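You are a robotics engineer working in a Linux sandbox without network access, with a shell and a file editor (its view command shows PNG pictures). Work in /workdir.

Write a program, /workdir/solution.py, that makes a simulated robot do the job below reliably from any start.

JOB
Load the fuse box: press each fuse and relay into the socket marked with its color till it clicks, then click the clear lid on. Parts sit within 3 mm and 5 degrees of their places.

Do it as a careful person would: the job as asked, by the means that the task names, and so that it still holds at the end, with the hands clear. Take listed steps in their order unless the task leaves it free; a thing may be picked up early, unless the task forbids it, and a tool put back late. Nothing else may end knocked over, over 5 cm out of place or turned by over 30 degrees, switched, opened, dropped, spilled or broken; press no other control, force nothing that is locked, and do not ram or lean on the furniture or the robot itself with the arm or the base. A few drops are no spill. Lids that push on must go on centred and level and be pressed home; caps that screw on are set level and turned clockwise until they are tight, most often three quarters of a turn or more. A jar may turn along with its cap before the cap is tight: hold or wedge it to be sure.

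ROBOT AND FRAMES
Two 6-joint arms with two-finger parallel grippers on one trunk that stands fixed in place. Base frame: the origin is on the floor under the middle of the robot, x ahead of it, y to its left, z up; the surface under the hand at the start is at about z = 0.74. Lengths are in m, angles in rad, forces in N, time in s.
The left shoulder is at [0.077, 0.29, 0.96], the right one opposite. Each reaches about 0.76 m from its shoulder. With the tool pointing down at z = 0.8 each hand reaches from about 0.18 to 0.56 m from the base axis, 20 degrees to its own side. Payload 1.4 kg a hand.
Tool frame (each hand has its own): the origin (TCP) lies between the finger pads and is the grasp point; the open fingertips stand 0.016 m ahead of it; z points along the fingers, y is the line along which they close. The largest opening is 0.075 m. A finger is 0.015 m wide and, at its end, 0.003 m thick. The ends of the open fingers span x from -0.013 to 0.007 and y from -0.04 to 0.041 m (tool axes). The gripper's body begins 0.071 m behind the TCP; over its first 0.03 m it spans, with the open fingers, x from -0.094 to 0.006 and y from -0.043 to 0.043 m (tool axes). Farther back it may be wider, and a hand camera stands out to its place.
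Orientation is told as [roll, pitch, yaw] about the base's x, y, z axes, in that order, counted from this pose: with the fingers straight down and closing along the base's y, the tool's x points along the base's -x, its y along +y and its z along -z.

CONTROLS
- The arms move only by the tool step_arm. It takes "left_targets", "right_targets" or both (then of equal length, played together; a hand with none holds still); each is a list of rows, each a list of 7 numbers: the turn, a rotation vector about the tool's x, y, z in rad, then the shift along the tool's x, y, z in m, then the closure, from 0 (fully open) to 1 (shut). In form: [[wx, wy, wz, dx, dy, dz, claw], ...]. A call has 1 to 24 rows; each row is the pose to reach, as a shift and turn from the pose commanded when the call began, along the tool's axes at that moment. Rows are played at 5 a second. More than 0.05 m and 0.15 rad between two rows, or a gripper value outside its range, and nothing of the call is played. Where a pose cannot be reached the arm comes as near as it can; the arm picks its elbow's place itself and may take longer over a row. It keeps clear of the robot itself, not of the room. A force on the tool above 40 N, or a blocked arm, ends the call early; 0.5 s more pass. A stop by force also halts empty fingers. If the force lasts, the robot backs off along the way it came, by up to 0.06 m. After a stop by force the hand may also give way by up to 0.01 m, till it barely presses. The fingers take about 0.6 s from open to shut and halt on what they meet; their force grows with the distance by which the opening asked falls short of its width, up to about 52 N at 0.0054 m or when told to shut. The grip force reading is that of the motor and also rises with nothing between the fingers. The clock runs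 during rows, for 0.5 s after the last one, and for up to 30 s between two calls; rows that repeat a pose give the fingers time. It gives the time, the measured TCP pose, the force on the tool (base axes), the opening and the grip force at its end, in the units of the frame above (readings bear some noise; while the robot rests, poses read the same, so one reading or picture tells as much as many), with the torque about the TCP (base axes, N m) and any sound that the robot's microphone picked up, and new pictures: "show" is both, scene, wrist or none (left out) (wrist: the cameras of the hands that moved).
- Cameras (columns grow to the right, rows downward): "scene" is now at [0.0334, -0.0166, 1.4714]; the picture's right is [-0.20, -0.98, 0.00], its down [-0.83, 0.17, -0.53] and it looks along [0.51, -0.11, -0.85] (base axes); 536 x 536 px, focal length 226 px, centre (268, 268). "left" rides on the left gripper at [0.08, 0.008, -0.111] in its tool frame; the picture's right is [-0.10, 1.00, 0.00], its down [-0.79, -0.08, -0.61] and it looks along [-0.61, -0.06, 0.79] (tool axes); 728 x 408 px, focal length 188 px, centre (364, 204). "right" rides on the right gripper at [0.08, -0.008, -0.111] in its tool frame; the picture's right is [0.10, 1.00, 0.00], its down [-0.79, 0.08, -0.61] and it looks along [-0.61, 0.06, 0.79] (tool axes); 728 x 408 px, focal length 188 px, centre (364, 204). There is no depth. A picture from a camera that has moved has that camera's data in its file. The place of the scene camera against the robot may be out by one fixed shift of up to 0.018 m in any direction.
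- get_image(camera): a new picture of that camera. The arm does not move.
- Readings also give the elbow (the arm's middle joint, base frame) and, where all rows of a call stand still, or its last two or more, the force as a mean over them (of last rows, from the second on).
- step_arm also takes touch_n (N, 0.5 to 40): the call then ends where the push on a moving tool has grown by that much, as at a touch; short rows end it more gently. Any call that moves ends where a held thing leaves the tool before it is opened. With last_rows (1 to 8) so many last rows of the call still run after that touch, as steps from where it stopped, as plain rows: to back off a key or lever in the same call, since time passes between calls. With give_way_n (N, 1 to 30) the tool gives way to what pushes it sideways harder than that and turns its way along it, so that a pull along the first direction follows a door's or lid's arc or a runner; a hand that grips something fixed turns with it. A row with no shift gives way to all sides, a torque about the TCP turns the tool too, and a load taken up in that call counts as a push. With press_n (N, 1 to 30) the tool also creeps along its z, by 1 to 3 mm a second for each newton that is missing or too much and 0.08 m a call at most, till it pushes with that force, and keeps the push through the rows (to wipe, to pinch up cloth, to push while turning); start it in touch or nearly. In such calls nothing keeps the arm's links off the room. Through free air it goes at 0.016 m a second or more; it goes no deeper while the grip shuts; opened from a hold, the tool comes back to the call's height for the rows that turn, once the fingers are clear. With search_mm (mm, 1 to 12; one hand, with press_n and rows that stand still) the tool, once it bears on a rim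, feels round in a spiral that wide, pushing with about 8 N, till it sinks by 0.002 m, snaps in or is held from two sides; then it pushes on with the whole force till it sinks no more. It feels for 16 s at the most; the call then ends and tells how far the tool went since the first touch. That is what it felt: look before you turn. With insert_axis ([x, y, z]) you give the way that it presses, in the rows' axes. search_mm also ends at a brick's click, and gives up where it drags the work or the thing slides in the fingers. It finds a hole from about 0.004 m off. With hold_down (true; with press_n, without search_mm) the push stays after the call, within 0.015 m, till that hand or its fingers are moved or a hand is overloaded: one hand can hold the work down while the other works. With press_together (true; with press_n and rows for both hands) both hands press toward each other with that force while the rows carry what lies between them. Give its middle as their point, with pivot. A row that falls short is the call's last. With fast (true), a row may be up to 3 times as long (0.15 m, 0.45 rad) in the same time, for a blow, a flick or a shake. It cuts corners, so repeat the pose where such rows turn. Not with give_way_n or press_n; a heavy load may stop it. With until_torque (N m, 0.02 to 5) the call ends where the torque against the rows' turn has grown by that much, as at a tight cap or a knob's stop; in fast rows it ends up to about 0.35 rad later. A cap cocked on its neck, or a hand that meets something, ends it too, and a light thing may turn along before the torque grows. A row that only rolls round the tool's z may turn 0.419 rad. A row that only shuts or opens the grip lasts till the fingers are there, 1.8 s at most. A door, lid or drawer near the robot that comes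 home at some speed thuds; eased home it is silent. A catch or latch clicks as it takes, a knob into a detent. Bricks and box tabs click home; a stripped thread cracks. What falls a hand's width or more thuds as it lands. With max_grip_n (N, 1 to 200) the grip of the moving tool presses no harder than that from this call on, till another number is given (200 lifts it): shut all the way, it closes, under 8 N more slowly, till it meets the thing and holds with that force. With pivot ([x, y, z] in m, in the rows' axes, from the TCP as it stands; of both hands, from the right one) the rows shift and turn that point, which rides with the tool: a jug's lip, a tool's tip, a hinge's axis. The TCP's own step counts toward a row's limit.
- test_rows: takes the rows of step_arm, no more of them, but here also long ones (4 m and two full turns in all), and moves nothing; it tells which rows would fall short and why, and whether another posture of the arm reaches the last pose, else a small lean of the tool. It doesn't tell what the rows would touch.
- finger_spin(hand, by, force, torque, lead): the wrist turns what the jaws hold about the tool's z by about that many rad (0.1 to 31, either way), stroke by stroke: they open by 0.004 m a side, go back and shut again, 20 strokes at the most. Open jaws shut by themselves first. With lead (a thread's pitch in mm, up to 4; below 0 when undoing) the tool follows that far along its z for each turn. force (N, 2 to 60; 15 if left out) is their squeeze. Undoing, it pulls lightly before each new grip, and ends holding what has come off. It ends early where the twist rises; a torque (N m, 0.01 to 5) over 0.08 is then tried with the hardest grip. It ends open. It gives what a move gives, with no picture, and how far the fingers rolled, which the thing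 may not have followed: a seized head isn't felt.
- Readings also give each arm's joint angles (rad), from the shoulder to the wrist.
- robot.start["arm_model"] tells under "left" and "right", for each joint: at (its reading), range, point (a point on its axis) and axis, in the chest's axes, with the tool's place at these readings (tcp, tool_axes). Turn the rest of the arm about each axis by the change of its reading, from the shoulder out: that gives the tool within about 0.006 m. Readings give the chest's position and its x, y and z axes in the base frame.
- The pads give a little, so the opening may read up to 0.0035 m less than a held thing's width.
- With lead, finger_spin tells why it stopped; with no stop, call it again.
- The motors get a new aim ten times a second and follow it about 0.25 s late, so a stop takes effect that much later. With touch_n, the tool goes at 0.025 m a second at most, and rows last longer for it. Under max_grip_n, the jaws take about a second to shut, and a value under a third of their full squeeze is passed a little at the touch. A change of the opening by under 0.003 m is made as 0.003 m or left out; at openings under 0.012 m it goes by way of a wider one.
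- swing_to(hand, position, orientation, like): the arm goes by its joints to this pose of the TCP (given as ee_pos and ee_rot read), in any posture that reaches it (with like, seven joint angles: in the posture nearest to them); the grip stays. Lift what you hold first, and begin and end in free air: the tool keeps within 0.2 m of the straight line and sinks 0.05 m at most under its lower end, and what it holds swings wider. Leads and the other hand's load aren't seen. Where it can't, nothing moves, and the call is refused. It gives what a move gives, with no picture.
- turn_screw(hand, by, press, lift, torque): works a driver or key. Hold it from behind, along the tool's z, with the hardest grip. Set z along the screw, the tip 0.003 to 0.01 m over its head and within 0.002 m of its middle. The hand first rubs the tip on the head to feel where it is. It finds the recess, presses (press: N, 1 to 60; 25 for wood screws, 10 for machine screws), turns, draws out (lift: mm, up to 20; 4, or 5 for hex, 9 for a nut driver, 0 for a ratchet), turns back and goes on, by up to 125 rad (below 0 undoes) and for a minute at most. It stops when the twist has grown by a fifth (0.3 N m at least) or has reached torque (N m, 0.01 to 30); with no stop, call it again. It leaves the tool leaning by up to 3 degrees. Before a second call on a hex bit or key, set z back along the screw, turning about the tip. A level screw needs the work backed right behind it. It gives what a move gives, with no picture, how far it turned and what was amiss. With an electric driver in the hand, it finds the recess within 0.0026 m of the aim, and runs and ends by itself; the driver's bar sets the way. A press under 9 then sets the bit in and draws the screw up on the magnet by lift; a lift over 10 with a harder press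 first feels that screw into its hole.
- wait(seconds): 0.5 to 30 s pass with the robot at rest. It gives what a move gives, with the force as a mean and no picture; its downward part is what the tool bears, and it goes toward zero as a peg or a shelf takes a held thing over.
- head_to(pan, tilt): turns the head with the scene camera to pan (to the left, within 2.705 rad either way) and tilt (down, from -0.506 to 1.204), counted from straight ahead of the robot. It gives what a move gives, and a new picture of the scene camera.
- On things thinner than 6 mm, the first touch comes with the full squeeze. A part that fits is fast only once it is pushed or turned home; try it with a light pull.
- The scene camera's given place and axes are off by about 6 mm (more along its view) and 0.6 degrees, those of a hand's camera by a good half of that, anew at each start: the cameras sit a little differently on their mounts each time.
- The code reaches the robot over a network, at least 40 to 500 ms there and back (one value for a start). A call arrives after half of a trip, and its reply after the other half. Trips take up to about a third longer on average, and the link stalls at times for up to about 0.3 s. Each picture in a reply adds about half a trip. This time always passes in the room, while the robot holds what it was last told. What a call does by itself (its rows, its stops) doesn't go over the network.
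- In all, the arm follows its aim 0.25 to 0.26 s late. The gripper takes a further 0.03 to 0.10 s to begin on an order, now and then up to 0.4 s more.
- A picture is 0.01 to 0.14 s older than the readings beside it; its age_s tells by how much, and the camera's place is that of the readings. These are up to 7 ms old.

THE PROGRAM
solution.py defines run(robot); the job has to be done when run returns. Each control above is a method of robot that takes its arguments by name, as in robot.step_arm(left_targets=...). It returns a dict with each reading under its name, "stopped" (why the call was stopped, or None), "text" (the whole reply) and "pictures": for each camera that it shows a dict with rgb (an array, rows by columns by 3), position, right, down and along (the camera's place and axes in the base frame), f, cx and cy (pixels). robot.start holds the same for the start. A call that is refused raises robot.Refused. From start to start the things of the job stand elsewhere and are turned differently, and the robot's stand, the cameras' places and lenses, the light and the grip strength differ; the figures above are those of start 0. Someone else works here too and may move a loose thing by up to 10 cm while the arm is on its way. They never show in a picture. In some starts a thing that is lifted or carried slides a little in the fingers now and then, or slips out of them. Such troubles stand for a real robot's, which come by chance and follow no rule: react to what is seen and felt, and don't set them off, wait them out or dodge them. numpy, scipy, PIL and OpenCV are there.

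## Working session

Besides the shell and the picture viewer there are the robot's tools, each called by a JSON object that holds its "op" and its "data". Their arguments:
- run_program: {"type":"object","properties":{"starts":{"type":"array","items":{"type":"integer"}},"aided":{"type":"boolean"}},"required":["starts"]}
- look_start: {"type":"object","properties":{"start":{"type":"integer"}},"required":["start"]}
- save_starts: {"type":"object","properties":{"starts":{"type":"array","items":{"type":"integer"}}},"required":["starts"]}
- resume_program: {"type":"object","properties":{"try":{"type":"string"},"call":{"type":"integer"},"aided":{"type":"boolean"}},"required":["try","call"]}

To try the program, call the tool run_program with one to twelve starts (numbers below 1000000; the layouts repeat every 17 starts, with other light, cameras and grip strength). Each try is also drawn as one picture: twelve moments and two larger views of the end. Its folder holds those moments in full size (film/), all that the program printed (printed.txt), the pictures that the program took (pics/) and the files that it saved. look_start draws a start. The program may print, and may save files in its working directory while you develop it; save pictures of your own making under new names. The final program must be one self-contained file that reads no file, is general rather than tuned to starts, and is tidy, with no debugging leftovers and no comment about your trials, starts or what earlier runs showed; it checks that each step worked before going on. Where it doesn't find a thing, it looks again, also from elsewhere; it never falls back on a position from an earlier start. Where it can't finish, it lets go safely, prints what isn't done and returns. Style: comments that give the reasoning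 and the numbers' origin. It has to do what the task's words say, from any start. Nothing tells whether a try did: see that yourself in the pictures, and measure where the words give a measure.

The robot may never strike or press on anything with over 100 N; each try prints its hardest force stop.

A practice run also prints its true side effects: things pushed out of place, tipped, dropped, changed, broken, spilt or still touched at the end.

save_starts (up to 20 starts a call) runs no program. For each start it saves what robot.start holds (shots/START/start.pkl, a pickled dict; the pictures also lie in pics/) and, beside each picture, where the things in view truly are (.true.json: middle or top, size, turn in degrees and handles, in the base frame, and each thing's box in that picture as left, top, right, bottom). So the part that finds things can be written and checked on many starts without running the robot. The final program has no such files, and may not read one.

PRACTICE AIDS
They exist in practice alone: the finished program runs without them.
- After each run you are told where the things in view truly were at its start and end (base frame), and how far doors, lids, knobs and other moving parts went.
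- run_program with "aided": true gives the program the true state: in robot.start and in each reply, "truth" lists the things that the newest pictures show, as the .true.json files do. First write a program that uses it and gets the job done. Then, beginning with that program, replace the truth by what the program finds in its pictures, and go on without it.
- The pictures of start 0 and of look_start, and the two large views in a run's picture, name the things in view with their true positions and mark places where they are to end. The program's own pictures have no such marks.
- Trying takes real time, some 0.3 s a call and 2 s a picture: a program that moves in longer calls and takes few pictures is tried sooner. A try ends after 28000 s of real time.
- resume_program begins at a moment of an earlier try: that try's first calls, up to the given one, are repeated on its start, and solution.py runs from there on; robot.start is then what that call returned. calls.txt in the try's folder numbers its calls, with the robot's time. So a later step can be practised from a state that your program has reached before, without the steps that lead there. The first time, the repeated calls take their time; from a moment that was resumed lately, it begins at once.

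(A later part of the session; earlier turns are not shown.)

{"op": "run_program", "data": {"starts": [114,115,116,117,118,119,120,121,122,123,124,125]}}

```text
start 114: the program ran to its end; ended at 1573 s after 725 calls; force stops 0; side effects: none; picture: runs/037_start114/film.png
truly, at the start (base frame, m): yellow maxi fuse middle [0.515, 0.095, 0.774], turned -90.0 degrees; green maxi fuse middle [0.367, 0.049, 0.744], turned -38.0 degrees; orange maxi fuse middle [0.602, -0.199, 0.759], turned 86.0 degrees; red maxi fuse middle [0.369, -0.054, 0.744], turned 104.0 degrees; blue maxi fuse middle [0.375, -0.107, 0.744], turned -96.0 degrees; brown maxi fuse middle [0.526, 0.188, 0.744], turned 151.0 degrees; white maxi fuse middle [0.448, 0.178, 0.744], turned -85.0 degrees; purple maxi fuse middle [0.515, 0.132, 0.774], turned -90.0 degrees; horn relay middle [0.729, 0.136, 0.754], turned 26.0 degrees; fan relay middle [0.64, -0.226, 0.769], turned 169.0 degrees; pump relay middle [0.597, 0.132, 0.776], turned -90.0 degrees; fuse box lid middle [0.515, -0.526, 0.784], turned -19.0 degrees; black fuse panel middle [0.505, -0.18, 0.775], turned -90.0 degrees; fuse box parts board middle [0.545, -0.18, 0.754], turned -90.0 degrees
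truly, at the end (base frame, m): yellow maxi fuse middle [0.488, -0.085, 0.8], turned -90.0 degrees; green maxi fuse middle [0.488, -0.112, 0.8], turned -90.0 degrees; orange maxi fuse middle [0.487, -0.139, 0.8], turned -90.0 degrees; red maxi fuse middle [0.487, -0.166, 0.8], turned 90.0 degrees; blue maxi fuse middle [0.488, -0.193, 0.8], turned 90.0 degrees; brown maxi fuse middle [0.487, -0.22, 0.8], turned 90.0 degrees; white maxi fuse middle [0.487, -0.247, 0.8], turned 90.0 degrees; purple maxi fuse middle [0.488, -0.274, 0.8], turned -90.0 degrees; horn relay middle [0.537, -0.11, 0.803], turned 90.0 degrees; fan relay middle [0.536, -0.18, 0.803], turned 90.0 degrees; pump relay middle [0.536, -0.25, 0.803], turned -90.0 degrees; fuse box lid middle [0.506, -0.18, 0.816], turned 90.0 degrees; black fuse panel middle [0.506, -0.18, 0.775], turned -90.0 degrees; fuse box parts board middle [0.545, -0.18, 0.754], turned -90.0 degrees
the horn relay is not where it was
All fuses and relays are in, and the lid is on.

start 115: the program ran to its end; ended at 1497 s after 738 calls; force stops 0; side effects: none; picture: runs/037_start115/film.png
truly, at the start (base frame, m): yellow maxi fuse middle [0.515, 0.095, 0.774], turned -90.0 degrees; green maxi fuse middle [0.383, 0.095, 0.751], turned 171.0 degrees; orange maxi fuse middle [0.564, -0.019, 0.759], turned 6.0 degrees; red maxi fuse middle [0.444, 0.178, 0.744], turned -53.0 degrees; blue maxi fuse middle [0.376, -0.101, 0.744], turned 15.0 degrees; brown maxi fuse middle [0.538, 0.175, 0.744], turned 99.0 degrees; white maxi fuse middle [0.385, -0.058, 0.751], turned -178.0 degrees; purple maxi fuse middle [0.515, 0.132, 0.774], turned -90.0 degrees; horn relay middle [0.655, 0.094, 0.769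], turned 168.0 degrees; fan relay middle [0.65, -0.04, 0.769], turned 177.0 degrees; pump relay middle [0.618, 0.186, 0.754], turned -176.0 degrees; fuse box lid middle [0.523, -0.492, 0.786], turned -2.0 degrees; black fuse panel middle [0.505, -0.18, 0.775], turned -90.0 degrees; fuse box parts board middle [0.545, -0.18, 0.754], turned -90.0 degrees; mailer leaflet middle [0.617, 0.71, 0.913], turned -90.0 degrees
truly, at the end (base frame, m): yellow maxi fuse middle [0.487, -0.085, 0.8], turned -90.0 degrees; green maxi fuse middle [0.488, -0.112, 0.8], turned 90.0 degrees; orange maxi fuse middle [0.487, -0.139, 0.8], turned -90.0 degrees; red maxi fuse middle [0.488, -0.166, 0.8], turned 90.0 degrees; blue maxi fuse middle [0.488, -0.193, 0.8], turned 90.0 degrees; brown maxi fuse middle [0.488, -0.22, 0.8], turned -90.0 degrees; white maxi fuse middle [0.487, -0.247, 0.8], turned 90.0 degrees; purple maxi fuse middle [0.487, -0.274, 0.8], turned -90.0 degrees; horn relay middle [0.536, -0.11, 0.803], turned -90.0 degrees; fan relay middle [0.537, -0.18, 0.803], turned 90.0 degrees; pump relay middle [0.536, -0.25, 0.803], turned 90.0 degrees; fuse box lid middle [0.506, -0.18, 0.816], turned 90.0 degrees; black fuse panel middle [0.506, -0.18, 0.775], turned -90.0 degrees; fuse box parts board middle [0.545, -0.18, 0.754], turned -90.0 degrees
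All fuses and relays are in, and the lid is on.

start 116: the program ran to its end; ended at 1591 s after 776 calls; force stops 0; side effects: none; picture: runs/037_start116/film.png
truly, at the start (base frame, m): yellow maxi fuse middle [0.554, 0.276, 0.751], turned 117.0 degrees; green maxi fuse middle [0.397, 0.172, 0.759], turned 176.0 degrees; orange maxi fuse middle [0.673, -0.077, 0.759], turned 114.0 degrees; red maxi fuse middle [0.403, 0.259, 0.759], turned 124.0 degrees; blue maxi fuse middle [0.469, 0.269, 0.752], turned 87.0 degrees; brown maxi fuse middle [0.649, 0.272, 0.752], turned 68.0 degrees; white maxi fuse middle [0.379, -0.012, 0.744], turned -154.0 degrees; purple maxi fuse middle [0.515, 0.232, 0.774], turned -90.0 degrees; horn relay middle [0.597, 0.176, 0.776], turned -90.0 degrees; fan relay middle [0.613, 0.073, 0.769], turned 147.0 degrees; pump relay middle [0.67, 0.199, 0.769], turned -114.0 degrees; fuse box lid middle [0.512, -0.368, 0.786], turned 84.0 degrees; black fuse panel middle [0.505, -0.08, 0.775], turned -90.0 degrees; fuse box parts board middle [0.545, -0.08, 0.754], turned -90.0 degrees
truly, at the end (base frame, m): yellow maxi fuse middle [0.487, 0.014, 0.8], turned 90.0 degrees; green maxi fuse middle [0.487, -0.013, 0.8], turned -90.0 degrees; orange maxi fuse middle [0.488, -0.04, 0.8], turned -90.0 degrees; red maxi fuse middle [0.487, -0.067, 0.8], turned -90.0 degrees; blue maxi fuse middle [0.488, -0.094, 0.8], turned 90.0 degrees; brown maxi fuse middle [0.487, -0.121, 0.8], turned 90.0 degrees; white maxi fuse middle [0.487, -0.148, 0.8], turned 90.0 degrees; purple maxi fuse middle [0.487, -0.175, 0.8], turned 90.0 degrees; horn relay middle [0.537, -0.01, 0.803], turned -90.0 degrees; fan relay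 middle [0.536, -0.08, 0.803], turned -90.0 degrees; pump relay middle [0.536, -0.15, 0.803], turned -90.0 degrees; fuse box lid middle [0.506, -0.08, 0.816], turned 90.0 degrees; black fuse panel middle [0.506, -0.08, 0.775], turned -90.0 degrees
All fuses and relays are in, and the lid is on.

start 117: the program ran to its end; ended at 1803 s after 763 calls; force stops 0; side effects: none; picture: runs/037_start117/film.png
truly, at the start (base frame, m): yellow maxi fuse middle [0.515, 0.095, 0.774], turned -90.0 degrees; green maxi fuse middle [0.403, -0.069, 0.759], turned -166.0 degrees; orange maxi fuse middle [0.61, -0.042, 0.759], turned 118.0 degrees; red maxi fuse middle [0.371, 0.056, 0.744], turned 174.0 degrees; blue maxi fuse middle [0.38, -0.117, 0.751], turned 157.0 degrees; brown maxi fuse middle [0.663, 0.103, 0.759], turned 12.0 degrees; white maxi fuse middle [0.42, 0.174, 0.752], turned 104.0 degrees; purple maxi fuse middle [0.515, 0.132, 0.774], turned -90.0 degrees; horn relay middle [0.511, 0.197, 0.754], turned 107.0 degrees; fan relay middle [0.668, -0.03, 0.769], turned 178.0 degrees; pump relay middle [0.662, 0.154, 0.769], turned 111.0 degrees; fuse box lid middle [0.571, -0.518, 0.786], turned -77.0 degrees; black fuse panel middle [0.505, -0.18, 0.775], turned -90.0 degrees; fuse box parts board middle [0.545, -0.18, 0.754], turned -90.0 degrees
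truly, at the end (base frame, m): yellow maxi fuse middle [0.487, -0.085, 0.8], turned -90.0 degrees; green maxi fuse middle [0.487, -0.112, 0.8], turned -90.0 degrees; orange maxi fuse middle [0.487, -0.139, 0.8], turned 90.0 degrees; red maxi fuse middle [0.488, -0.166, 0.8], turned 90.0 degrees; blue maxi fuse middle [0.487, -0.193, 0.8], turned 90.0 degrees; brown maxi fuse middle [0.488, -0.22, 0.8], turned 90.0 degrees; white maxi fuse middle [0.487, -0.247, 0.8], turned 90.0 degrees; purple maxi fuse middle [0.488, -0.274, 0.8], turned 90.0 degrees; horn relay middle [0.537, -0.11, 0.803], turned -90.0 degrees; fan relay middle [0.537, -0.18, 0.803], turned -90.0 degrees; pump relay middle [0.536, -0.25, 0.803], turned 90.0 degrees; fuse box lid middle [0.505, -0.18, 0.816], turned 90.0 degrees; black fuse panel middle [0.505, -0.18, 0.775], turned -90.0 degrees; fuse box parts board middle [0.545, -0.18, 0.754], turned -90.0 degrees
the orange fuse did not come free
the orange fuse slipped out of the right hand
the fan relay did not come free
the fan relay slipped out of the right hand
the left fingers did not shut on the white fuse
All fuses and relays are in, and the lid is on.

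start 118: the program ran to its end; ended at 1874 s after 916 calls; force stops 0; side effects: none; picture: runs/037_start118/film.png
truly, at the start (base frame, m): yellow maxi fuse middle [0.523, 0.173, 0.751], turned 110.0 degrees; green maxi fuse middle [0.394, 0.07, 0.759], turned -176.0 degrees; orange maxi fuse middle [0.623, -0.205, 0.759], turned -53.0 degrees; red maxi fuse middle [0.377, -0.115, 0.744], turned 29.0 degrees; blue maxi fuse middle [0.401, -0.258, 0.759], turned -180.0 degrees; brown maxi fuse middle [0.641, 0.18, 0.744], turned 129.0 degrees; white maxi fuse middle [0.354, 0.069, 0.744], turned 8.0 degrees; purple maxi fuse middle [0.568, 0.19, 0.744], turned -171.0 degrees; horn relay middle [0.73, 0.091, 0.754], turned -5.0 degrees; fan relay middle [0.625, -0.251, 0.769], turned -99.0 degrees; pump relay middle [0.597, 0.132, 0.776], turned -90.0 degrees; fuse box lid middle [0.552, -0.536, 0.785], turned -68.0 degrees; black fuse panel middle [0.505, -0.18, 0.775], turned -90.0 degrees; fuse box parts board middle [0.545, -0.18, 0.754], turned -90.0 degrees; mailer leaflet middle [0.617, 0.71, 0.913], turned -90.0 degrees
truly, at the end (base frame, m): yellow maxi fuse middle [0.487, -0.086, 0.8], turned 90.0 degrees; green maxi fuse middle [0.487, -0.113, 0.8], turned 90.0 degrees; orange maxi fuse middle [0.487, -0.14, 0.8], turned 90.0 degrees; red maxi fuse middle [0.487, -0.167, 0.8], turned -90.0 degrees; blue maxi fuse middle [0.487, -0.194, 0.8], turned 90.0 degrees; brown maxi fuse middle [0.487, -0.221, 0.8], turned 90.0 degrees; white maxi fuse middle [0.488, -0.248, 0.8], turned 90.0 degrees; purple maxi fuse middle [0.487, -0.275, 0.8], turned 90.0 degrees; horn relay middle [0.536, -0.11, 0.803], turned -90.0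 degrees; fan relay middle [0.536, -0.18, 0.803], turned 90.0 degrees; pump relay middle [0.537, -0.25, 0.803], turned -90.0 degrees; fuse box lid middle [0.505, -0.18, 0.816], turned 90.0 degrees; black fuse panel middle [0.505, -0.18, 0.775], turned -90.0 degrees; fuse box parts board middle [0.545, -0.18, 0.754], turned -90.0 degrees
the pump relay does not find its socket
the right fingers did not shut on the yellow fuse
the horn relay is not where it was
All fuses and relays are in, and the lid is on.

start 119: the program ran to its end; ended at 1798 s after 819 calls; force stops 0; side effects: none; picture: runs/037_start119/film.png
truly, at the start (base frame, m): yellow maxi fuse middle [0.632, 0.178, 0.744], turned -154.0 degrees; green maxi fuse middle [0.441, 0.18, 0.744], turned 172.0 degrees; orange maxi fuse middle [0.651, -0.052, 0.759], turned 92.0 degrees; red maxi fuse middle [0.402, -0.043, 0.759], turned -167.0 degrees; blue maxi fuse middle [0.38, -0.193, 0.751], turned -164.0 degrees; brown maxi fuse middle [0.515, 0.058, 0.774], turned -90.0 degrees; white maxi fuse middle [0.372, 0.079, 0.757], turned 154.0 degrees; purple maxi fuse middle [0.501, 0.179, 0.744], turned 3.0 degrees; horn relay middle [0.597, 0.21, 0.754], turned 96.0 degrees; fan relay middle [0.617, -0.14, 0.769], turned -25.0 degrees; pump relay middle [0.656, 0.1, 0.769], turned 68.0 degrees; fuse box lid middle [0.516, -0.486, 0.786], turned 109.0 degrees; black fuse panel middle [0.505, -0.18, 0.775], turned -90.0 degrees; fuse box parts board middle [0.545, -0.18, 0.754], turned -90.0 degrees
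truly, at the end (base frame, m): yellow maxi fuse middle [0.487, -0.085, 0.8], turned 90.0 degrees; green maxi fuse middle [0.487, -0.112, 0.8], turned 90.0 degrees; orange maxi fuse middle [0.487, -0.139, 0.8], turned -90.0 degrees; red maxi fuse middle [0.488, -0.166, 0.8], turned -90.0 degrees; blue maxi fuse middle [0.488, -0.193, 0.8], turned -90.0 degrees; brown maxi fuse middle [0.487, -0.22, 0.8], turned -90.0 degrees; white maxi fuse middle [0.487, -0.247, 0.8], turned 90.0 degrees; purple maxi fuse middle [0.487, -0.274, 0.8], turned 90.0 degrees; horn relay middle [0.537, -0.11, 0.803], turned 90.0 degrees; fan relay middle [0.536, -0.18, 0.803], turned -90.0 degrees; pump relay middle [0.536, -0.25, 0.803], turned -90.0 degrees; fuse box lid middle [0.505, -0.18, 0.816], turned -90.0 degrees; black fuse panel middle [0.505, -0.18, 0.775], turned -90.0 degrees; fuse box parts board middle [0.545, -0.18, 0.754], turned -90.0 degrees
the blue fuse slipped out of the right hand
All fuses and relays are in, and the lid is on.

start 120: the program ran to its end; ended at 1308 s after 652 calls; force stops 0; side effects: none; picture: runs/037_start120/film.png
truly, at the start (base frame, m): yellow maxi fuse middle [0.515, 0.045, 0.774], turned -90.0 degrees; green maxi fuse middle [0.387, -0.205, 0.752], turned 179.0 degrees; orange maxi fuse middle [0.515, -0.029, 0.774], turned -90.0 degrees; red maxi fuse middle [0.381, -0.087, 0.751], turned 150.0 degrees; blue maxi fuse middle [0.382, -0.143, 0.752], turned 180.0 degrees; brown maxi fuse middle [0.515, 0.008, 0.774], turned -90.0 degrees; white maxi fuse middle [0.366, -0.032, 0.744], turned -168.0 degrees; purple maxi fuse middle [0.673, 0.152, 0.744], turned 96.0 degrees; horn relay middle [0.669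, 0.04, 0.769], turned 129.0 degrees; fan relay middle [0.627, -0.122, 0.769], turned 121.0 degrees; pump relay middle [0.515, 0.161, 0.754], turned 50.0 degrees; fuse box lid middle [0.581, -0.548, 0.786], turned 117.0 degrees; black fuse panel middle [0.505, -0.23, 0.775], turned -90.0 degrees; fuse box parts board middle [0.545, -0.23, 0.754], turned -90.0 degrees
truly, at the end (base frame, m): yellow maxi fuse middle [0.487, -0.136, 0.8], turned -90.0 degrees; green maxi fuse middle [0.487, -0.163, 0.8], turned -90.0 degrees; orange maxi fuse middle [0.487, -0.19, 0.8], turned -90.0 degrees; red maxi fuse middle [0.488, -0.217, 0.801], turned -90.0 degrees; blue maxi fuse middle [0.487, -0.244, 0.8], turned -90.0 degrees; brown maxi fuse middle [0.487, -0.271, 0.8], turned -90.0 degrees; white maxi fuse middle [0.487, -0.298, 0.8], turned 90.0 degrees; purple maxi fuse middle [0.487, -0.325, 0.8], turned -90.0 degrees; horn relay middle [0.536, -0.16, 0.803], turned 90.0 degrees; fan relay middle [0.536, -0.23, 0.803], turned 90.0 degrees; pump relay middle [0.537, -0.3, 0.803], turned 90.0 degrees; fuse box lid middle [0.505, -0.23, 0.816], turned -90.0 degrees; black fuse panel middle [0.505, -0.23, 0.775], turned -90.0 degrees; fuse box parts board middle [0.545, -0.23, 0.754], turned -90.0 degrees
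the fan relay is not where it was
All fuses and relays are in, and the lid is on.

start 121: the program ran to its end; ended at 1571 s after 777 calls; force stops 0; side effects: none; picture: runs/037_start121/film.png
truly, at the start (base frame, m): yellow maxi fuse middle [0.515, 0.195, 0.774], turned -90.0 degrees; green maxi fuse middle [0.341, 0.139, 0.744], turned -11.0 degrees; orange maxi fuse middle [0.658, -0.079, 0.759], turned -97.0 degrees; red maxi fuse middle [0.365, 0.129, 0.749], turned 179.0 degrees; blue maxi fuse middle [0.394, -0.059, 0.759], turned -168.0 degrees; brown maxi fuse middle [0.515, 0.158, 0.774], turned -90.0 degrees; white maxi fuse middle [0.38, 0.035, 0.752], turned 159.0 degrees; purple maxi fuse middle [0.521, 0.284, 0.744], turned 140.0 degrees; horn relay middle [0.69, 0.226, 0.769], turned -7.0 degrees; fan relay middle [0.602, 0.041, 0.769], turned 23.0 degrees; pump relay middle [0.676, 0.168, 0.769], turned -54.0 degrees; fuse box lid middle [0.519, -0.434, 0.785], turned -114.0 degrees; black fuse panel middle [0.505, -0.08, 0.775], turned -90.0 degrees; fuse box parts board middle [0.545, -0.08, 0.754], turned -90.0 degrees
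truly, at the end (base frame, m): yellow maxi fuse middle [0.488, 0.014, 0.8], turned -90.0 degrees; green maxi fuse middle [0.487, -0.013, 0.8], turned 90.0 degrees; orange maxi fuse middle [0.487, -0.04, 0.8], turned -90.0 degrees; red maxi fuse middle [0.488, -0.067, 0.8], turned 90.0 degrees; blue maxi fuse middle [0.488, -0.094, 0.8], turned 90.0 degrees; brown maxi fuse middle [0.487, -0.121, 0.8], turned -90.0 degrees; white maxi fuse middle [0.487, -0.148, 0.8], turned -90.0 degrees; purple maxi fuse middle [0.488, -0.175, 0.8], turned -90.0 degrees; horn relay middle [0.537, -0.01, 0.803], turned 90.0 degrees; fan relay middle [0.536, -0.08, 0.803], turned -90.0 degrees; pump relay middle [0.537, -0.15, 0.803], turned -90.0 degrees; fuse box lid middle [0.506, -0.08, 0.816], turned -90.0 degrees; black fuse panel middle [0.506, -0.08, 0.775], turned -90.0 degrees
the fan relay is not where it was
the left fingers did not shut on the white fuse
the white fuse slipped out of the left hand
All fuses and relays are in, and the lid is on.

start 122: the program ran to its end; ended at 1483 s after 732 calls; force stops 0; side effects: none; picture: runs/037_start122/film.png
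truly, at the start (base frame, m): yellow maxi fuse middle [0.558, 0.23, 0.744], turned 72.0 degrees; green maxi fuse middle [0.365, -0.044, 0.744], turned 22.0 degrees; orange maxi fuse middle [0.622, -0.088, 0.759], turned -136.0 degrees; red maxi fuse middle [0.365, 0.061, 0.744], turned 65.0 degrees; blue maxi fuse middle [0.407, -0.097, 0.759], turned -173.0 degrees; brown maxi fuse middle [0.515, 0.108, 0.774], turned -90.0 degrees; white maxi fuse middle [0.376, 0.127, 0.744], turned 31.0 degrees; purple maxi fuse middle [0.515, 0.182, 0.774], turned -90.0 degrees; horn relay middle [0.597, 0.126, 0.776], turned -90.0 degrees; fan relay middle [0.659, 0.034, 0.769], turned 94.0 degrees; pump relay middle [0.653, 0.192, 0.769], turned 93.0 degrees; fuse box lid middle [0.502, -0.439, 0.786], turned -26.0 degrees; black fuse panel middle [0.505, -0.13, 0.775], turned -90.0 degrees; fuse box parts board middle [0.545, -0.13, 0.754], turned -90.0 degrees
truly, at the end (base frame, m): yellow maxi fuse middle [0.487, -0.036, 0.8], turned -90.0 degrees; green maxi fuse middle [0.487, -0.063, 0.8], turned -90.0 degrees; orange maxi fuse middle [0.487, -0.09, 0.8], turned -90.0 degrees; red maxi fuse middle [0.486, -0.117, 0.8], turned -90.0 degrees; blue maxi fuse middle [0.486, -0.144, 0.8], turned -90.0 degrees; brown maxi fuse middle [0.486, -0.171, 0.8], turned 90.0 degrees; white maxi fuse middle [0.486, -0.198, 0.8], turned -90.0 degrees; purple maxi fuse middle [0.486, -0.225, 0.8], turned 90.0 degrees; horn relay middle [0.537, -0.06, 0.803], turned -90.0 degrees; fan relay middle [0.536, -0.13, 0.803], turned 90.0 degrees; pump relay middle [0.535, -0.2, 0.803], turned -90.0 degrees; fuse box lid middle [0.505, -0.13, 0.816], turned 90.0 degrees; black fuse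 panel middle [0.505, -0.13, 0.775], turned -90.0 degrees; fuse box parts board middle [0.545, -0.13, 0.754], turned -90.0 degrees
All fuses and relays are in, and the lid is on.

start 123: the program ran to its end; ended at 1806 s after 797 calls; force stops 1, the hardest at 40 N; side effects: none; picture: runs/037_start123/film.png
truly, at the start (base frame, m): yellow maxi fuse middle [0.515, 0.095, 0.774], turned -90.0 degrees; green maxi fuse middle [0.405, -0.067, 0.759], turned -151.0 degrees; orange maxi fuse middle [0.627, -0.228, 0.759], turned 64.0 degrees; red maxi fuse middle [0.405, -0.131, 0.759], turned 145.0 degrees; blue maxi fuse middle [0.399, 0.008, 0.759], turned -168.0 degrees; brown maxi fuse middle [0.513, 0.177, 0.744], turned -15.0 degrees; white maxi fuse middle [0.361, 0.065, 0.744], turned -112.0 degrees; purple maxi fuse middle [0.515, 0.132, 0.774], turned -90.0 degrees; horn relay middle [0.753, 0.122, 0.758], turned -5.0 degrees; fan relay middle [0.67, 0.044, 0.769], turned 2.0 degrees; pump relay middle [0.65, 0.085, 0.769], turned -8.0 degrees; fuse box lid middle [0.524, -0.476, 0.786], turned 54.0 degrees; black fuse panel middle [0.505, -0.18, 0.775], turned -90.0 degrees; fuse box parts board middle [0.545, -0.18, 0.754], turned -90.0 degrees
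truly, at the end (base frame, m): yellow maxi fuse middle [0.488, -0.085, 0.8], turned -90.0 degrees; green maxi fuse middle [0.487, -0.112, 0.8], turned 90.0 degrees; orange maxi fuse middle [0.488, -0.139, 0.8], turned 90.0 degrees; red maxi fuse middle [0.487, -0.166, 0.8], turned 90.0 degrees; blue maxi fuse middle [0.487, -0.193, 0.8], turned 90.0 degrees; brown maxi fuse middle [0.488, -0.22, 0.8], turned -90.0 degrees; white maxi fuse middle [0.488, -0.247, 0.8], turned 90.0 degrees; purple maxi fuse middle [0.487, -0.274, 0.8], turned 90.0 degrees; horn relay middle [0.537, -0.11, 0.803], turned 90.0 degrees; fan relay middle [0.536, -0.18, 0.803], turned -90.0 degrees; pump relay middle [0.537, -0.25, 0.803], turned -90.0 degrees; fuse box lid middle [0.506, -0.18, 0.816], turned 90.0 degrees; black fuse panel middle [0.506, -0.18, 0.775], turned -90.0 degrees; fuse box parts board middle [0.545, -0.18, 0.754], turned -90.0 degrees
the pump relay cannot be handed over as it is held
the left arm was stopped on its way
the brown fuse slipped out of the left hand
the left fingers did not shut on the horn relay
All fuses and relays are in, and the lid is on.

start 124: the program ran to its end; ended at 1682 s after 758 calls; force stops 0; side effects: none; picture: runs/037_start124/film.png
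truly, at the start (base frame, m): yellow maxi fuse middle [0.639, 0.176, 0.744], turned -6.0 degrees; green maxi fuse middle [0.412, -0.12, 0.761], turned 180.0 degrees; red maxi fuse middle [0.411, 0.186, 0.744], turned 110.0 degrees; blue maxi fuse middle [0.405, -0.065, 0.759], turned 99.0 degrees; brown maxi fuse middle [0.515, 0.058, 0.774], turned -90.0 degrees; white maxi fuse middle [0.364, -0.032, 0.744], turned 81.0 degrees; purple maxi fuse middle [0.515, 0.132, 0.774], turned -90.0 degrees; horn relay middle [0.743, 0.078, 0.758], turned 9.0 degrees; fan relay middle [0.639, -0.05, 0.769], turned 6.0 degrees; pump relay middle [0.548, 0.199, 0.754], turned 66.0 degrees; fuse box lid middle [0.5, -0.526, 0.785], turned 114.0 degrees; black fuse panel middle [0.505, -0.18, 0.775], turned -90.0 degrees; fuse box parts board middle [0.545, -0.18, 0.754], turned -90.0 degrees
truly, at the end (base frame, m): yellow maxi fuse middle [0.488, -0.085, 0.8], turned 90.0 degrees; green maxi fuse middle [0.488, -0.112, 0.8], turned -90.0 degrees; orange maxi fuse middle [0.488, -0.139, 0.8], turned 90.0 degrees; red maxi fuse middle [0.488, -0.166, 0.8], turned 90.0 degrees; blue maxi fuse middle [0.488, -0.193, 0.8], turned -90.0 degrees; brown maxi fuse middle [0.487, -0.22, 0.8], turned -90.0 degrees; white maxi fuse middle [0.488, -0.247, 0.8], turned 90.0 degrees; purple maxi fuse middle [0.488, -0.274, 0.8], turned 90.0 degrees; horn relay middle [0.537, -0.11, 0.803], turned 90.0 degrees; fan relay middle [0.537, -0.18, 0.803], turned 90.0 degrees; pump relay middle [0.537, -0.25, 0.803], turned 90.0 degrees; fuse box lid middle [0.506, -0.18, 0.816], turned -90.0 degrees; black fuse panel middle [0.506, -0.18, 0.775], turned -90.0 degrees; fuse box parts board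 middle [0.545, -0.18, 0.754], turned -90.0 degrees
the right fingers came down on something beside the brown fuse
the red fuse is not where it was
the left arm was stopped on its way
All fuses and relays are in, and the lid is on.

start 125: the program ran to its end; ended at 1554 s after 751 calls; force stops 0; side effects: none; picture: runs/037_start125/film.png
truly, at the start (base frame, m): yellow maxi fuse middle [0.515, 0.095, 0.774], turned -90.0 degrees; green maxi fuse middle [0.375, -0.035, 0.744], turned 93.0 degrees; orange maxi fuse middle [0.655, -0.223, 0.759], turned 40.0 degrees; red maxi fuse middle [0.478, 0.189, 0.744], turned 126.0 degrees; blue maxi fuse middle [0.378, -0.005, 0.745], turned 104.0 degrees; brown maxi fuse middle [0.651, 0.181, 0.744], turned 67.0 degrees; white maxi fuse middle [0.366, -0.147, 0.744], turned -9.0 degrees; purple maxi fuse middle [0.529, 0.179, 0.744], turned -31.0 degrees; horn relay middle [0.617, 0.218, 0.754], turned 75.0 degrees; fan relay middle [0.621, -0.144, 0.769], turned 179.0 degrees; pump relay middle [0.656, 0.094, 0.769], turned -149.0 degrees; fuse box lid middle [0.53, -0.5, 0.786], turned 158.0 degrees; black fuse panel middle [0.505, -0.18, 0.775], turned -90.0 degrees; fuse box parts board middle [0.545, -0.18, 0.754], turned -90.0 degrees
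truly, at the end (base frame, m): yellow maxi fuse middle [0.487, -0.086, 0.8], turned -90.0 degrees; green maxi fuse middle [0.487, -0.113, 0.8], turned -90.0 degrees; orange maxi fuse middle [0.486, -0.14, 0.8], turned -90.0 degrees; red maxi fuse middle [0.487, -0.167, 0.8], turned 90.0 degrees; blue maxi fuse middle [0.486, -0.194, 0.8], turned -90.0 degrees; brown maxi fuse middle [0.486, -0.221, 0.8], turned -90.0 degrees; white maxi fuse middle [0.487, -0.248, 0.8], turned 90.0 degrees; purple maxi fuse middle [0.486, -0.275, 0.8], turned 90.0 degrees; horn relay middle [0.536, -0.11, 0.803], turned -90.0 degrees; fan relay middle [0.536, -0.18, 0.803], turned -90.0 degrees; pump relay middle [0.536, -0.25, 0.803], turned 90.0 degrees; fuse box lid middle [0.505, -0.18, 0.816], turned -90.0 degrees; black fuse panel middle [0.505, -0.18, 0.775], turned -90.0 degrees; fuse box parts board middle [0.545, -0.18, 0.754], turned -90.0 degrees
All fuses and relays are in, and the lid is on.
```

```bash
cd /workdir && cp solution.py solution_037.py
for s in 123 124; do echo "== $s"; awk '{k=substr($4,1,2); printf "%s", (k=="st"?".":(k=="ge"?"g":"S("$1")"))} END{print ""}' runs/037_start$s/calls.txt; done
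```

```text
== 123
S(1).S(3).g.g..g.g.g.g.g.g.g.g.S(26).g..g.g..g.g.g.g.S(44).g.g..g...........S(63).g.g..g..........g.g..g.......S(94)...gg.........S(109)..gg.gg........gg....g..g..g..........S(148).g.g..g......S(162)...gg........S(176)..gg.gg.....S(189).....gg...S(200).g.g.g...g.......S(218)..gg.......S(230).gg.gg...S(240)...gg...S(249).g.g...g......S(264)..S(267).g.g.g.g.g.g.g.g...g.........g..g..g.....S(309)...gg........S(323).gg.gg.......gg....g.g..g.........g.g..g......S(370)..gg.......S(382)..gg.gg......gg....g..g..g..........g.g..g.......S(432)...gg..........S(448)..gg..gg.........gg....g.g..S(477)..g.........S(490).g.g..g......S(504)..gg.......S(516).gg.gg......S(529).gg...S(536).g.g..g.....S(549)..gg.......S(561).gg.gg....S(572)....gg...S(582)..g.g..g......S(597)..gg........S(610).gg.gg......gg....g..g..g.........S(645).g..g.g...g.....g.g.g..g..g..........g.g.g..g......S(697)..gg........S(710).gg.gg...S(720)....gg...S(730).g..g..g.....S(744).gg.gg......gg....g.g..g.....S(774).gg..gg..........gg....
== 124
S(1).S(3).g.g..g.g.g.g.g.g.g.g.S(26).g..g.g..g.g.g.S(42).g.g..g...........g.g..g..........S(77).g.g..g.........g.g..g......S(106)...gg........S(120).gg.gg...S(130)...gg...S(139).g.g...g.....S(153)..gg........S(166).gg.gg...S(176)....gg...S(186).g..g..g.....S(200)..gg.......S(212).gg..gg....S(224)...gg...S(233).g.g.S(239)..g.....S(248).g.g.S(254)..g.....S(263).gg.gg.........gg....g.g..g.....S(296)...gg........S(310).gg..gg.......gg....g.g..g.....S(342)..gg.......S(354)..gg..gg......S(369)....gg...S(379).g..g..g.S(389).g..g.g.g.g.g.g.g..g.....S(415)..gg.......S(427).gg.gg...S(437)...gg...S(446).g.g..g......S(460)..gg.......S(472).gg.gg....S(483)...gg...S(492).g.g..g......S(506)...gg........S(520).gg.gg......S(533)....gg...S(543).g..g...g.....g..g.g..g.......S(574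)..gg........S(587)..gg.gg......S(601)...gg......S(613)....gg...S(623).g..g..g...........g.g..g.....S(654)..gg........S(667)..gg.gg......S(681)...gg..S(689)...g.g..g........S(707).S(709).S(711).......S(719).g.g...g......S(734).gg..gg...........gg....
```

```bash
cd /workdir && cat > solution.py <<'EOF'
def run(robot):
    print(robot.start["stopped"])
    print(robot.start["text"][:1200])
    robot.get_image(camera="left")
    robot.get_image(camera="right")
    robot.get_image(camera="scene")
EOF
sed -n 255,268p runs/037_start123/calls.txt | tr '\n' ';'; echo; sed -n 696,722p runs/037_start124/calls.txt | tr '\n' ';'
```

```text
255 625.1 s step_arm;256 626.5 s step_arm;257 626.8 s get_image;258 628.8 s step_arm;259 630.2 s step_arm;260 631.6 s step_arm;261 633.9 s step_arm;262 635.9 s step_arm;263 639.6 s step_arm;264 640.9 s swing_to;265 642.5 s step_arm;266 646.4 s step_arm;267 647.7 s swing_to;268 651.9 s step_arm;
696 1558.5 s step_arm;697 1563.1 s step_arm;698 1563.2 s get_image;699 1565.2 s step_arm;700 1566.8 s step_arm;701 1568.5 s step_arm;702 1569.8 s step_arm;703 1570.9 s step_arm;704 1572.8 s step_arm;705 1578.5 s step_arm;706 1580.2 s step_arm;707 1581.6 s swing_to;708 1585.3 s step_arm;709 1586.3 s swing_to;710 1590.2 s step_arm;711 1591.1 s swing_to;712 1593.0 s step_arm;713 1597.0 s step_arm;714 1598.7 s step_arm;715 1600.0 s step_arm;716 1601.1 s step_arm;717 1603.0 s step_arm;718 1606.9 s step_arm;719 1608.4 s swing_to;720 1611.5 s step_arm;721 1611.6 s get_image;722 1617.0 s step_arm;
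```

{"op": "resume_program", "data": {"try": "037_start123", "call": 263}}

```text
start 123: the program ran to its end; ended at 641 s after 3 calls; force stops 0; side effects: none; picture: runs/038_start123/film.png
truly, at the start (base frame, m): yellow maxi fuse middle [0.515, 0.095, 0.774], turned -90.0 degrees; green maxi fuse middle [0.405, -0.067, 0.759], turned -151.0 degrees; orange maxi fuse middle [0.627, -0.228, 0.759], turned 64.0 degrees; red maxi fuse middle [0.405, -0.131, 0.759], turned 145.0 degrees; blue maxi fuse middle [0.399, 0.008, 0.759], turned -168.0 degrees; brown maxi fuse middle [0.513, 0.177, 0.744], turned -15.0 degrees; white maxi fuse middle [0.361, 0.065, 0.744], turned -112.0 degrees; purple maxi fuse middle [0.515, 0.132, 0.774], turned -90.0 degrees; horn relay middle [0.753, 0.122, 0.758], turned -5.0 degrees; fan relay middle [0.67, 0.044, 0.769], turned 2.0 degrees; pump relay middle [0.65, 0.085, 0.769], turned -8.0 degrees; fuse box lid middle [0.524, -0.476, 0.786], turned 54.0 degrees; black fuse panel middle [0.505, -0.18, 0.775], turned -90.0 degrees; fuse box parts board middle [0.545, -0.18, 0.754], turned -90.0 degrees
truly, at the end (base frame, m): yellow maxi fuse middle [0.515, 0.095, 0.774], turned -90.0 degrees; green maxi fuse middle [0.405, -0.067, 0.759], turned -151.0 degrees; orange maxi fuse middle [0.314, 0.179, 0.744], turned 58.0 degrees; red maxi fuse middle [0.405, -0.131, 0.759], turned 145.0 degrees; blue maxi fuse middle [0.399, 0.008, 0.759], turned -168.0 degrees; brown maxi fuse middle [0.375, 0.061, 0.744], turned -68.0 degrees; white maxi fuse middle [0.488, -0.247, 0.8], turned 90.0 degrees; purple maxi fuse middle [0.487, -0.274, 0.8], turned 90.0 degrees; horn relay middle [0.753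, 0.122, 0.758], turned -5.0 degrees; fan relay middle [0.67, 0.044, 0.769], turned 2.0 degrees; pump relay middle [0.537, -0.25, 0.803], turned -90.0 degrees; fuse box lid middle [0.524, -0.476, 0.786], turned 54.0 degrees; fuse box parts board middle [0.545, -0.18, 0.754], turned -90.0 degrees; black fuse panel middle [0.505, -0.18, 0.775], turned -90.0 degrees
stopped in row 12 (left hand): the held thing left the tool; the commanded pose is now the measured one
t: 639.6
left_ee_pos: [0.3091, 0.0538, 0.7988]
left_ee_rot: [-0.056, 0.058, 0.789]
left_force: [1.7, -1.9, 0.1]
left_ft_torque: [0.09, 0.04, 0.02]
left_width: 0.0215
left_grip_force: 0.0
left_joint angles: [0.623, 0.49, 0.0, 1.991, 0.614, 1.504, 1.415]
left_elbow: [0.1771, 0.216, 1.1929]
right_ee_pos: [0.2857, -0.3225, 1.0341]
right_ee_rot: [0.031, -0.18, -0.154]
right_force: [1.2, 0.5, -0.6]
right_ft_torque: [-0.03, -0.02, -0.03]
right_width: 0.0169
right_grip_force: 0.0
right_joint angles: [-0.124, -0.148, 0.0, 1.731, 1.377, 1.546, 0.03]
right_elbow: [0.0411, -0.2981, 1.2212]
left joints allow a turn about the tool's z of: [3.665, -0.524]
chest position: [0.0001, 0.0001, 0.96]
chest axes: [[1.0, 0.0, 0.0], [0.0, 1.0, 0.0], [0.0, 0.0, 1.0]]
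head pan, tilt: [-0.117, 1.007]
stopped in row 12 (left hand): the held thing left the tool; the commanded pose is now the measured one
```

```bash
cd /workdir && for n in 188 239 528 571 719; do awk -v n=$n 'NR==n-1{p=$2} NR==n{print n, $2-p}' runs/037_start123/calls.txt; done; cat > solution.py <<'EOF'
def run(robot):
    print(robot.start["stopped"])
    print("\n".join(line for line in robot.start["text"].split("\n") if not line.startswith(("chest", "head"))))
    robot.get_image(camera="left")
    robot.get_image(camera="right")
    robot.get_image(camera="scene")
EOF
```

```text
188 17
239 17.2
528 1.2
571 17
719 17.1
```

{"op": "resume_program", "data": {"try": "037_start123", "call": 528}}

```text
start 123: the program ran to its end; ended at 1215 s after 3 calls; force stops 0; side effects: fb fuse red is still touched; picture: runs/039_start123/film.png
truly, at the start (base frame, m): yellow maxi fuse middle [0.515, 0.095, 0.774], turned -90.0 degrees; green maxi fuse middle [0.405, -0.067, 0.759], turned -151.0 degrees; orange maxi fuse middle [0.627, -0.228, 0.759], turned 64.0 degrees; red maxi fuse middle [0.405, -0.131, 0.759], turned 145.0 degrees; blue maxi fuse middle [0.399, 0.008, 0.759], turned -168.0 degrees; brown maxi fuse middle [0.513, 0.177, 0.744], turned -15.0 degrees; white maxi fuse middle [0.361, 0.065, 0.744], turned -112.0 degrees; purple maxi fuse middle [0.515, 0.132, 0.774], turned -90.0 degrees; horn relay middle [0.753, 0.122, 0.758], turned -5.0 degrees; fan relay middle [0.67, 0.044, 0.769], turned 2.0 degrees; pump relay middle [0.65, 0.085, 0.769], turned -8.0 degrees; fuse box lid middle [0.524, -0.476, 0.786], turned 54.0 degrees; black fuse panel middle [0.505, -0.18, 0.775], turned -90.0 degrees; fuse box parts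 board middle [0.545, -0.18, 0.754], turned -90.0 degrees
truly, at the end (base frame, m): yellow maxi fuse middle [0.515, 0.095, 0.774], turned -90.0 degrees; green maxi fuse middle [0.405, -0.067, 0.759], turned -152.0 degrees; orange maxi fuse middle [0.314, 0.179, 0.744], turned 58.0 degrees; red maxi fuse middle [0.488, -0.167, 0.8], turned 90.0 degrees; blue maxi fuse middle [0.487, -0.193, 0.8], turned 90.0 degrees; brown maxi fuse middle [0.304, 0.042, 0.744], turned 144.0 degrees; white maxi fuse middle [0.488, -0.247, 0.8], turned 90.0 degrees; purple maxi fuse middle [0.487, -0.274, 0.8], turned 90.0 degrees; horn relay middle [0.753, 0.122, 0.758], turned -5.0 degrees; fan relay middle [0.536, -0.18, 0.803], turned -90.0 degrees; pump relay middle [0.537, -0.25, 0.803], turned -90.0 degrees; fuse box lid middle [0.524, -0.476, 0.786], turned 54.0 degrees; black fuse panel middle [0.505, -0.18, 0.775], turned -90.0 degrees; fuse box parts board middle [0.545, -0.18, 0.754], turned -90.0 degrees; fuse box leaflet middle [0.81, -0.18, 0.873], turned -90.0 degrees
None
t: 1213.7
left_ee_pos: [0.5036, -0.0402, 0.8388]
left_ee_rot: [-1.033, 0.093, 0.133]
left_force: [-1.9, 0.2, 0.5]
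left_ft_torque: [0.04, 0.03, 0.03]
left_width: 0.0372
left_grip_force: 0.0
left_joint angles: [0.384, 1.025, 0.0, 1.272, 0.199, 0.691, 0.881]
left_elbow: [0.2881, 0.208, 1.0969]
right_ee_pos: [0.4811, -0.1696, 0.8195]
right_ee_rot: [0.038, -0.463, -0.054]
right_force: [-0.5, 0.6, 19.2]
right_ft_torque: [-0.02, -0.2, 0.12]
right_width: 0.0077
right_grip_force: 57.1
right_joint angles: [0.316, 0.55, 0.0, 1.805, 0.339, 1.696, 0.332]
right_elbow: [0.2101, -0.2511, 1.1852]
right joints allow a turn about the tool's z of: [1.745, -2.443]
heard: snap
```

{"op": "resume_program", "data": {"try": "037_start124", "call": 706}}

```text
start 124: the program ran to its end; ended at 1581 s after 3 calls; force stops 0; side effects: fb lid is still touched; picture: runs/040_start124/film.png
truly, at the start (base frame, m): yellow maxi fuse middle [0.639, 0.176, 0.744], turned -6.0 degrees; green maxi fuse middle [0.412, -0.12, 0.761], turned 180.0 degrees; red maxi fuse middle [0.411, 0.186, 0.744], turned 110.0 degrees; blue maxi fuse middle [0.405, -0.065, 0.759], turned 99.0 degrees; brown maxi fuse middle [0.515, 0.058, 0.774], turned -90.0 degrees; white maxi fuse middle [0.364, -0.032, 0.744], turned 81.0 degrees; purple maxi fuse middle [0.515, 0.132, 0.774], turned -90.0 degrees; horn relay middle [0.743, 0.078, 0.758], turned 9.0 degrees; fan relay middle [0.639, -0.05, 0.769], turned 6.0 degrees; pump relay middle [0.548, 0.199, 0.754], turned 66.0 degrees; fuse box lid middle [0.5, -0.526, 0.785], turned 114.0 degrees; black fuse panel middle [0.505, -0.18, 0.775], turned -90.0 degrees; fuse box parts board middle [0.545, -0.18, 0.754], turned -90.0 degrees
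truly, at the end (base frame, m): yellow maxi fuse middle [0.488, -0.085, 0.8], turned 90.0 degrees; green maxi fuse middle [0.488, -0.112, 0.8], turned -90.0 degrees; orange maxi fuse middle [0.488, -0.139, 0.8], turned 90.0 degrees; red maxi fuse middle [0.488, -0.166, 0.8], turned 90.0 degrees; blue maxi fuse middle [0.488, -0.193, 0.8], turned -90.0 degrees; brown maxi fuse middle [0.487, -0.22, 0.8], turned -90.0 degrees; white maxi fuse middle [0.488, -0.247, 0.8], turned 90.0 degrees; purple maxi fuse middle [0.488, -0.274, 0.8], turned 90.0 degrees; horn relay middle [0.537, -0.11, 0.803], turned 90.0 degrees; fan relay middle [0.537, -0.18, 0.803], turned 90.0 degrees; pump relay middle [0.537, -0.25, 0.803], turned 90.0 degrees; fuse box lid middle [0.497, -0.184, 0.858], turned -90.0 degrees; black fuse panel middle [0.506, -0.18, 0.775], turned -90.0 degrees; fuse box parts board middle [0.545, -0.18, 0.754], turned -90.0 degrees; fuse box leaflet middle [0.81, -0.18, 0.873], turned -90.0 degrees
None
t: 1580.2
left_ee_pos: [0.2949, 0.3218, 1.0313]
left_ee_rot: [0.014, -0.22, 0.15]
left_force: [0.1, 0.1, -0.9]
left_ft_torque: [-0.02, -0.05, -0.04]
left_width: 0.0372
left_grip_force: 0.0
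left_joint angles: [-0.086, -0.15, 0.0, 1.745, 1.33, 1.599, 0.065]
left_elbow: [0.04, 0.2981, 1.2208]
right_ee_pos: [0.4995, -0.1878, 0.8896]
right_ee_rot: [0.056, -0.352, 1.58]
right_force: [-5.5, -1.0, -2.8]
right_ft_torque: [0.01, -0.04, -0.01]
right_width: 0.0136
right_grip_force: 54.4
right_joint angles: [0.211, 0.784, 0.0, 1.077, 1.265, 1.215, -1.375]
right_elbow: [0.2619, -0.2571, 1.147]
right joints allow a turn about the tool's z of: [3.491, -0.524]
```

```bash
cd /workdir && cp solution_037.py solution.py && cmp solution.py fusebox.py && ls runs/039*/pics runs/040*/pics
```

```text
runs/039_start123/pics:
586_left.json
586_left.png
587_right.json
587_right.png
588_scene.json
588_scene.png

runs/040_start124/pics:
767_left.json
767_left.png
768_right.json
768_right.png
769_scene.json
769_scene.png
```

```bash
cd /workdir && cat > solution.py <<'EOF'
def run(robot):
    print("\n".join(line for line in robot.start["text"].split("\n") if not line.startswith(("chest", "head"))))
    robot.get_image(camera="left")
    robot.get_image(camera="right")
    robot.get_image(camera="scene")
EOF
```

```text
(no output)
```

{"op": "resume_program", "data": {"try": "037_start124", "call": 708}}

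```text
start 124: the program ran to its end; ended at 1586 s after 3 calls; force stops 0; side effects: fb lid is still touched; picture: runs/041_start124/film.png
truly, at the start (base frame, m): yellow maxi fuse middle [0.639, 0.176, 0.744], turned -6.0 degrees; green maxi fuse middle [0.412, -0.12, 0.761], turned 180.0 degrees; red maxi fuse middle [0.411, 0.186, 0.744], turned 110.0 degrees; blue maxi fuse middle [0.405, -0.065, 0.759], turned 99.0 degrees; brown maxi fuse middle [0.515, 0.058, 0.774], turned -90.0 degrees; white maxi fuse middle [0.364, -0.032, 0.744], turned 81.0 degrees; purple maxi fuse middle [0.515, 0.132, 0.774], turned -90.0 degrees; horn relay middle [0.743, 0.078, 0.758], turned 9.0 degrees; fan relay middle [0.639, -0.05, 0.769], turned 6.0 degrees; pump relay middle [0.548, 0.199, 0.754], turned 66.0 degrees; fuse box lid middle [0.5, -0.526, 0.785], turned 114.0 degrees; black fuse panel middle [0.505, -0.18, 0.775], turned -90.0 degrees; fuse box parts board middle [0.545, -0.18, 0.754], turned -90.0 degrees
truly, at the end (base frame, m): yellow maxi fuse middle [0.488, -0.085, 0.8], turned 90.0 degrees; green maxi fuse middle [0.488, -0.112, 0.8], turned -90.0 degrees; orange maxi fuse middle [0.488, -0.139, 0.8], turned 90.0 degrees; red maxi fuse middle [0.488, -0.166, 0.8], turned 90.0 degrees; blue maxi fuse middle [0.488, -0.193, 0.8], turned -90.0 degrees; brown maxi fuse middle [0.487, -0.22, 0.8], turned -90.0 degrees; white maxi fuse middle [0.488, -0.247, 0.8], turned 90.0 degrees; purple maxi fuse middle [0.488, -0.274, 0.8], turned 90.0 degrees; horn relay middle [0.537, -0.11, 0.803], turned 90.0 degrees; fan relay middle [0.537, -0.18, 0.803], turned 90.0 degrees; pump relay middle [0.537, -0.25, 0.803], turned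 90.0 degrees; fuse box lid middle [0.497, -0.184, 0.858], turned -90.0 degrees; black fuse panel middle [0.506, -0.18, 0.775], turned -90.0 degrees; fuse box parts board middle [0.545, -0.18, 0.754], turned -90.0 degrees; fuse box leaflet middle [0.81, -0.18, 0.873], turned -90.0 degrees
t: 1585.3
left_ee_pos: [0.3622, -0.0781, 1.0151]
left_ee_rot: [-0.302, -0.677, 0.541]
left_force: [-2.1, 4.9, -2.6]
left_ft_torque: [-0.01, 0.01, -0.04]
left_width: 0.0372
left_grip_force: 0.0
left_joint angles: [1.031, 0.538, 0.0, 1.08, 1.145, 2.211, 1.339]
left_elbow: [0.14, 0.1671, 1.1868]
left hand out of reach, approached as far as the arm can: row 15 (row 15: the arm would meet the other arm; short by 0.011 m and 0.017 rad)
right_ee_pos: [0.4992, -0.1876, 0.8897]
right_ee_rot: [0.058, -0.352, 1.58]
right_force: [-1.7, -0.3, -2.0]
right_ft_torque: [-0.03, -0.02, 0.0]
right_width: 0.0136
right_grip_force: 54.4
right_joint angles: [0.213, 0.784, 0.0, 1.077, 1.267, 1.215, -1.375]
right_elbow: [0.2619, -0.2571, 1.147]
left joints allow a turn about the tool's z of: [0.0, -0.698]
```

{"op": "resume_program", "data": {"try": "037_start123", "call": 644}}

```text
start 123: the program ran to its end; ended at 1475 s after 3 calls; force stops 0; side effects: none; picture: runs/042_start123/film.png
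truly, at the start (base frame, m): yellow maxi fuse middle [0.515, 0.095, 0.774], turned -90.0 degrees; green maxi fuse middle [0.405, -0.067, 0.759], turned -151.0 degrees; orange maxi fuse middle [0.627, -0.228, 0.759], turned 64.0 degrees; red maxi fuse middle [0.405, -0.131, 0.759], turned 145.0 degrees; blue maxi fuse middle [0.399, 0.008, 0.759], turned -168.0 degrees; brown maxi fuse middle [0.513, 0.177, 0.744], turned -15.0 degrees; white maxi fuse middle [0.361, 0.065, 0.744], turned -112.0 degrees; purple maxi fuse middle [0.515, 0.132, 0.774], turned -90.0 degrees; horn relay middle [0.753, 0.122, 0.758], turned -5.0 degrees; fan relay middle [0.67, 0.044, 0.769], turned 2.0 degrees; pump relay middle [0.65, 0.085, 0.769], turned -8.0 degrees; fuse box lid middle [0.524, -0.476, 0.786], turned 54.0 degrees; black fuse panel middle [0.505, -0.18, 0.775], turned -90.0 degrees; fuse box parts board middle [0.545, -0.18, 0.754], turned -90.0 degrees
truly, at the end (base frame, m): yellow maxi fuse middle [0.515, 0.095, 0.774], turned -90.0 degrees; green maxi fuse middle [0.494, -0.113, 0.807], turned 89.0 degrees; orange maxi fuse middle [0.488, -0.139, 0.8], turned 90.0 degrees; red maxi fuse middle [0.488, -0.166, 0.8], turned 90.0 degrees; blue maxi fuse middle [0.487, -0.193, 0.8], turned 90.0 degrees; brown maxi fuse middle [0.304, 0.042, 0.744], turned 144.0 degrees; white maxi fuse middle [0.488, -0.247, 0.8], turned 90.0 degrees; purple maxi fuse middle [0.488, -0.274, 0.8], turned 90.0 degrees; horn relay middle [0.764, 0.115, 0.758], turned 12.0 degrees; fan relay middle [0.537, -0.18, 0.803], turned -90.0 degrees; pump relay middle [0.537, -0.25, 0.803], turned -90.0 degrees; fuse box lid middle [0.524, -0.476, 0.786], turned 54.0 degrees; black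 fuse panel middle [0.506, -0.18, 0.775], turned -90.0 degrees; fuse box parts board middle [0.545, -0.18, 0.754], turned -90.0 degrees
t: 1473.2
left_ee_pos: [0.2956, 0.318, 1.0351]
left_ee_rot: [-0.019, -0.248, 0.131]
left_force: [2.4, -0.9, 1.5]
left_ft_torque: [-0.02, 0.0, 0.01]
left_width: 0.0545
left_grip_force: 0.0
left_joint angles: [-0.091, -0.175, 0.0, 1.749, 1.318, 1.562, 0.038]
left_elbow: [0.0341, 0.298, 1.2199]
right_ee_pos: [0.2836, -0.3237, 1.0315]
right_ee_rot: [0.03, -0.166, -0.161]
right_force: [1.5, 0.5, 0.2]
right_ft_torque: [-0.03, -0.02, -0.03]
right_width: 0.0169
right_grip_force: 0.0
right_joint angles: [-0.129, -0.145, 0.0, 1.738, 1.381, 1.546, 0.031]
right_elbow: [0.0421, -0.2981, 1.2212]
left joints allow a turn about the tool's z of: [2.269, -2.094]
```

```bash
cd /workdir && cp solution_037.py solution.py && cmp solution.py fusebox.py && ls runs/041*/pics runs/042*/pics
```

```text
runs/041_start124/pics:
770_left.json
770_left.png
771_right.json
771_right.png
772_scene.json
772_scene.png

runs/042_start123/pics:
707_left.json
707_left.png
708_right.json
708_right.png
709_scene.json
709_scene.png
```

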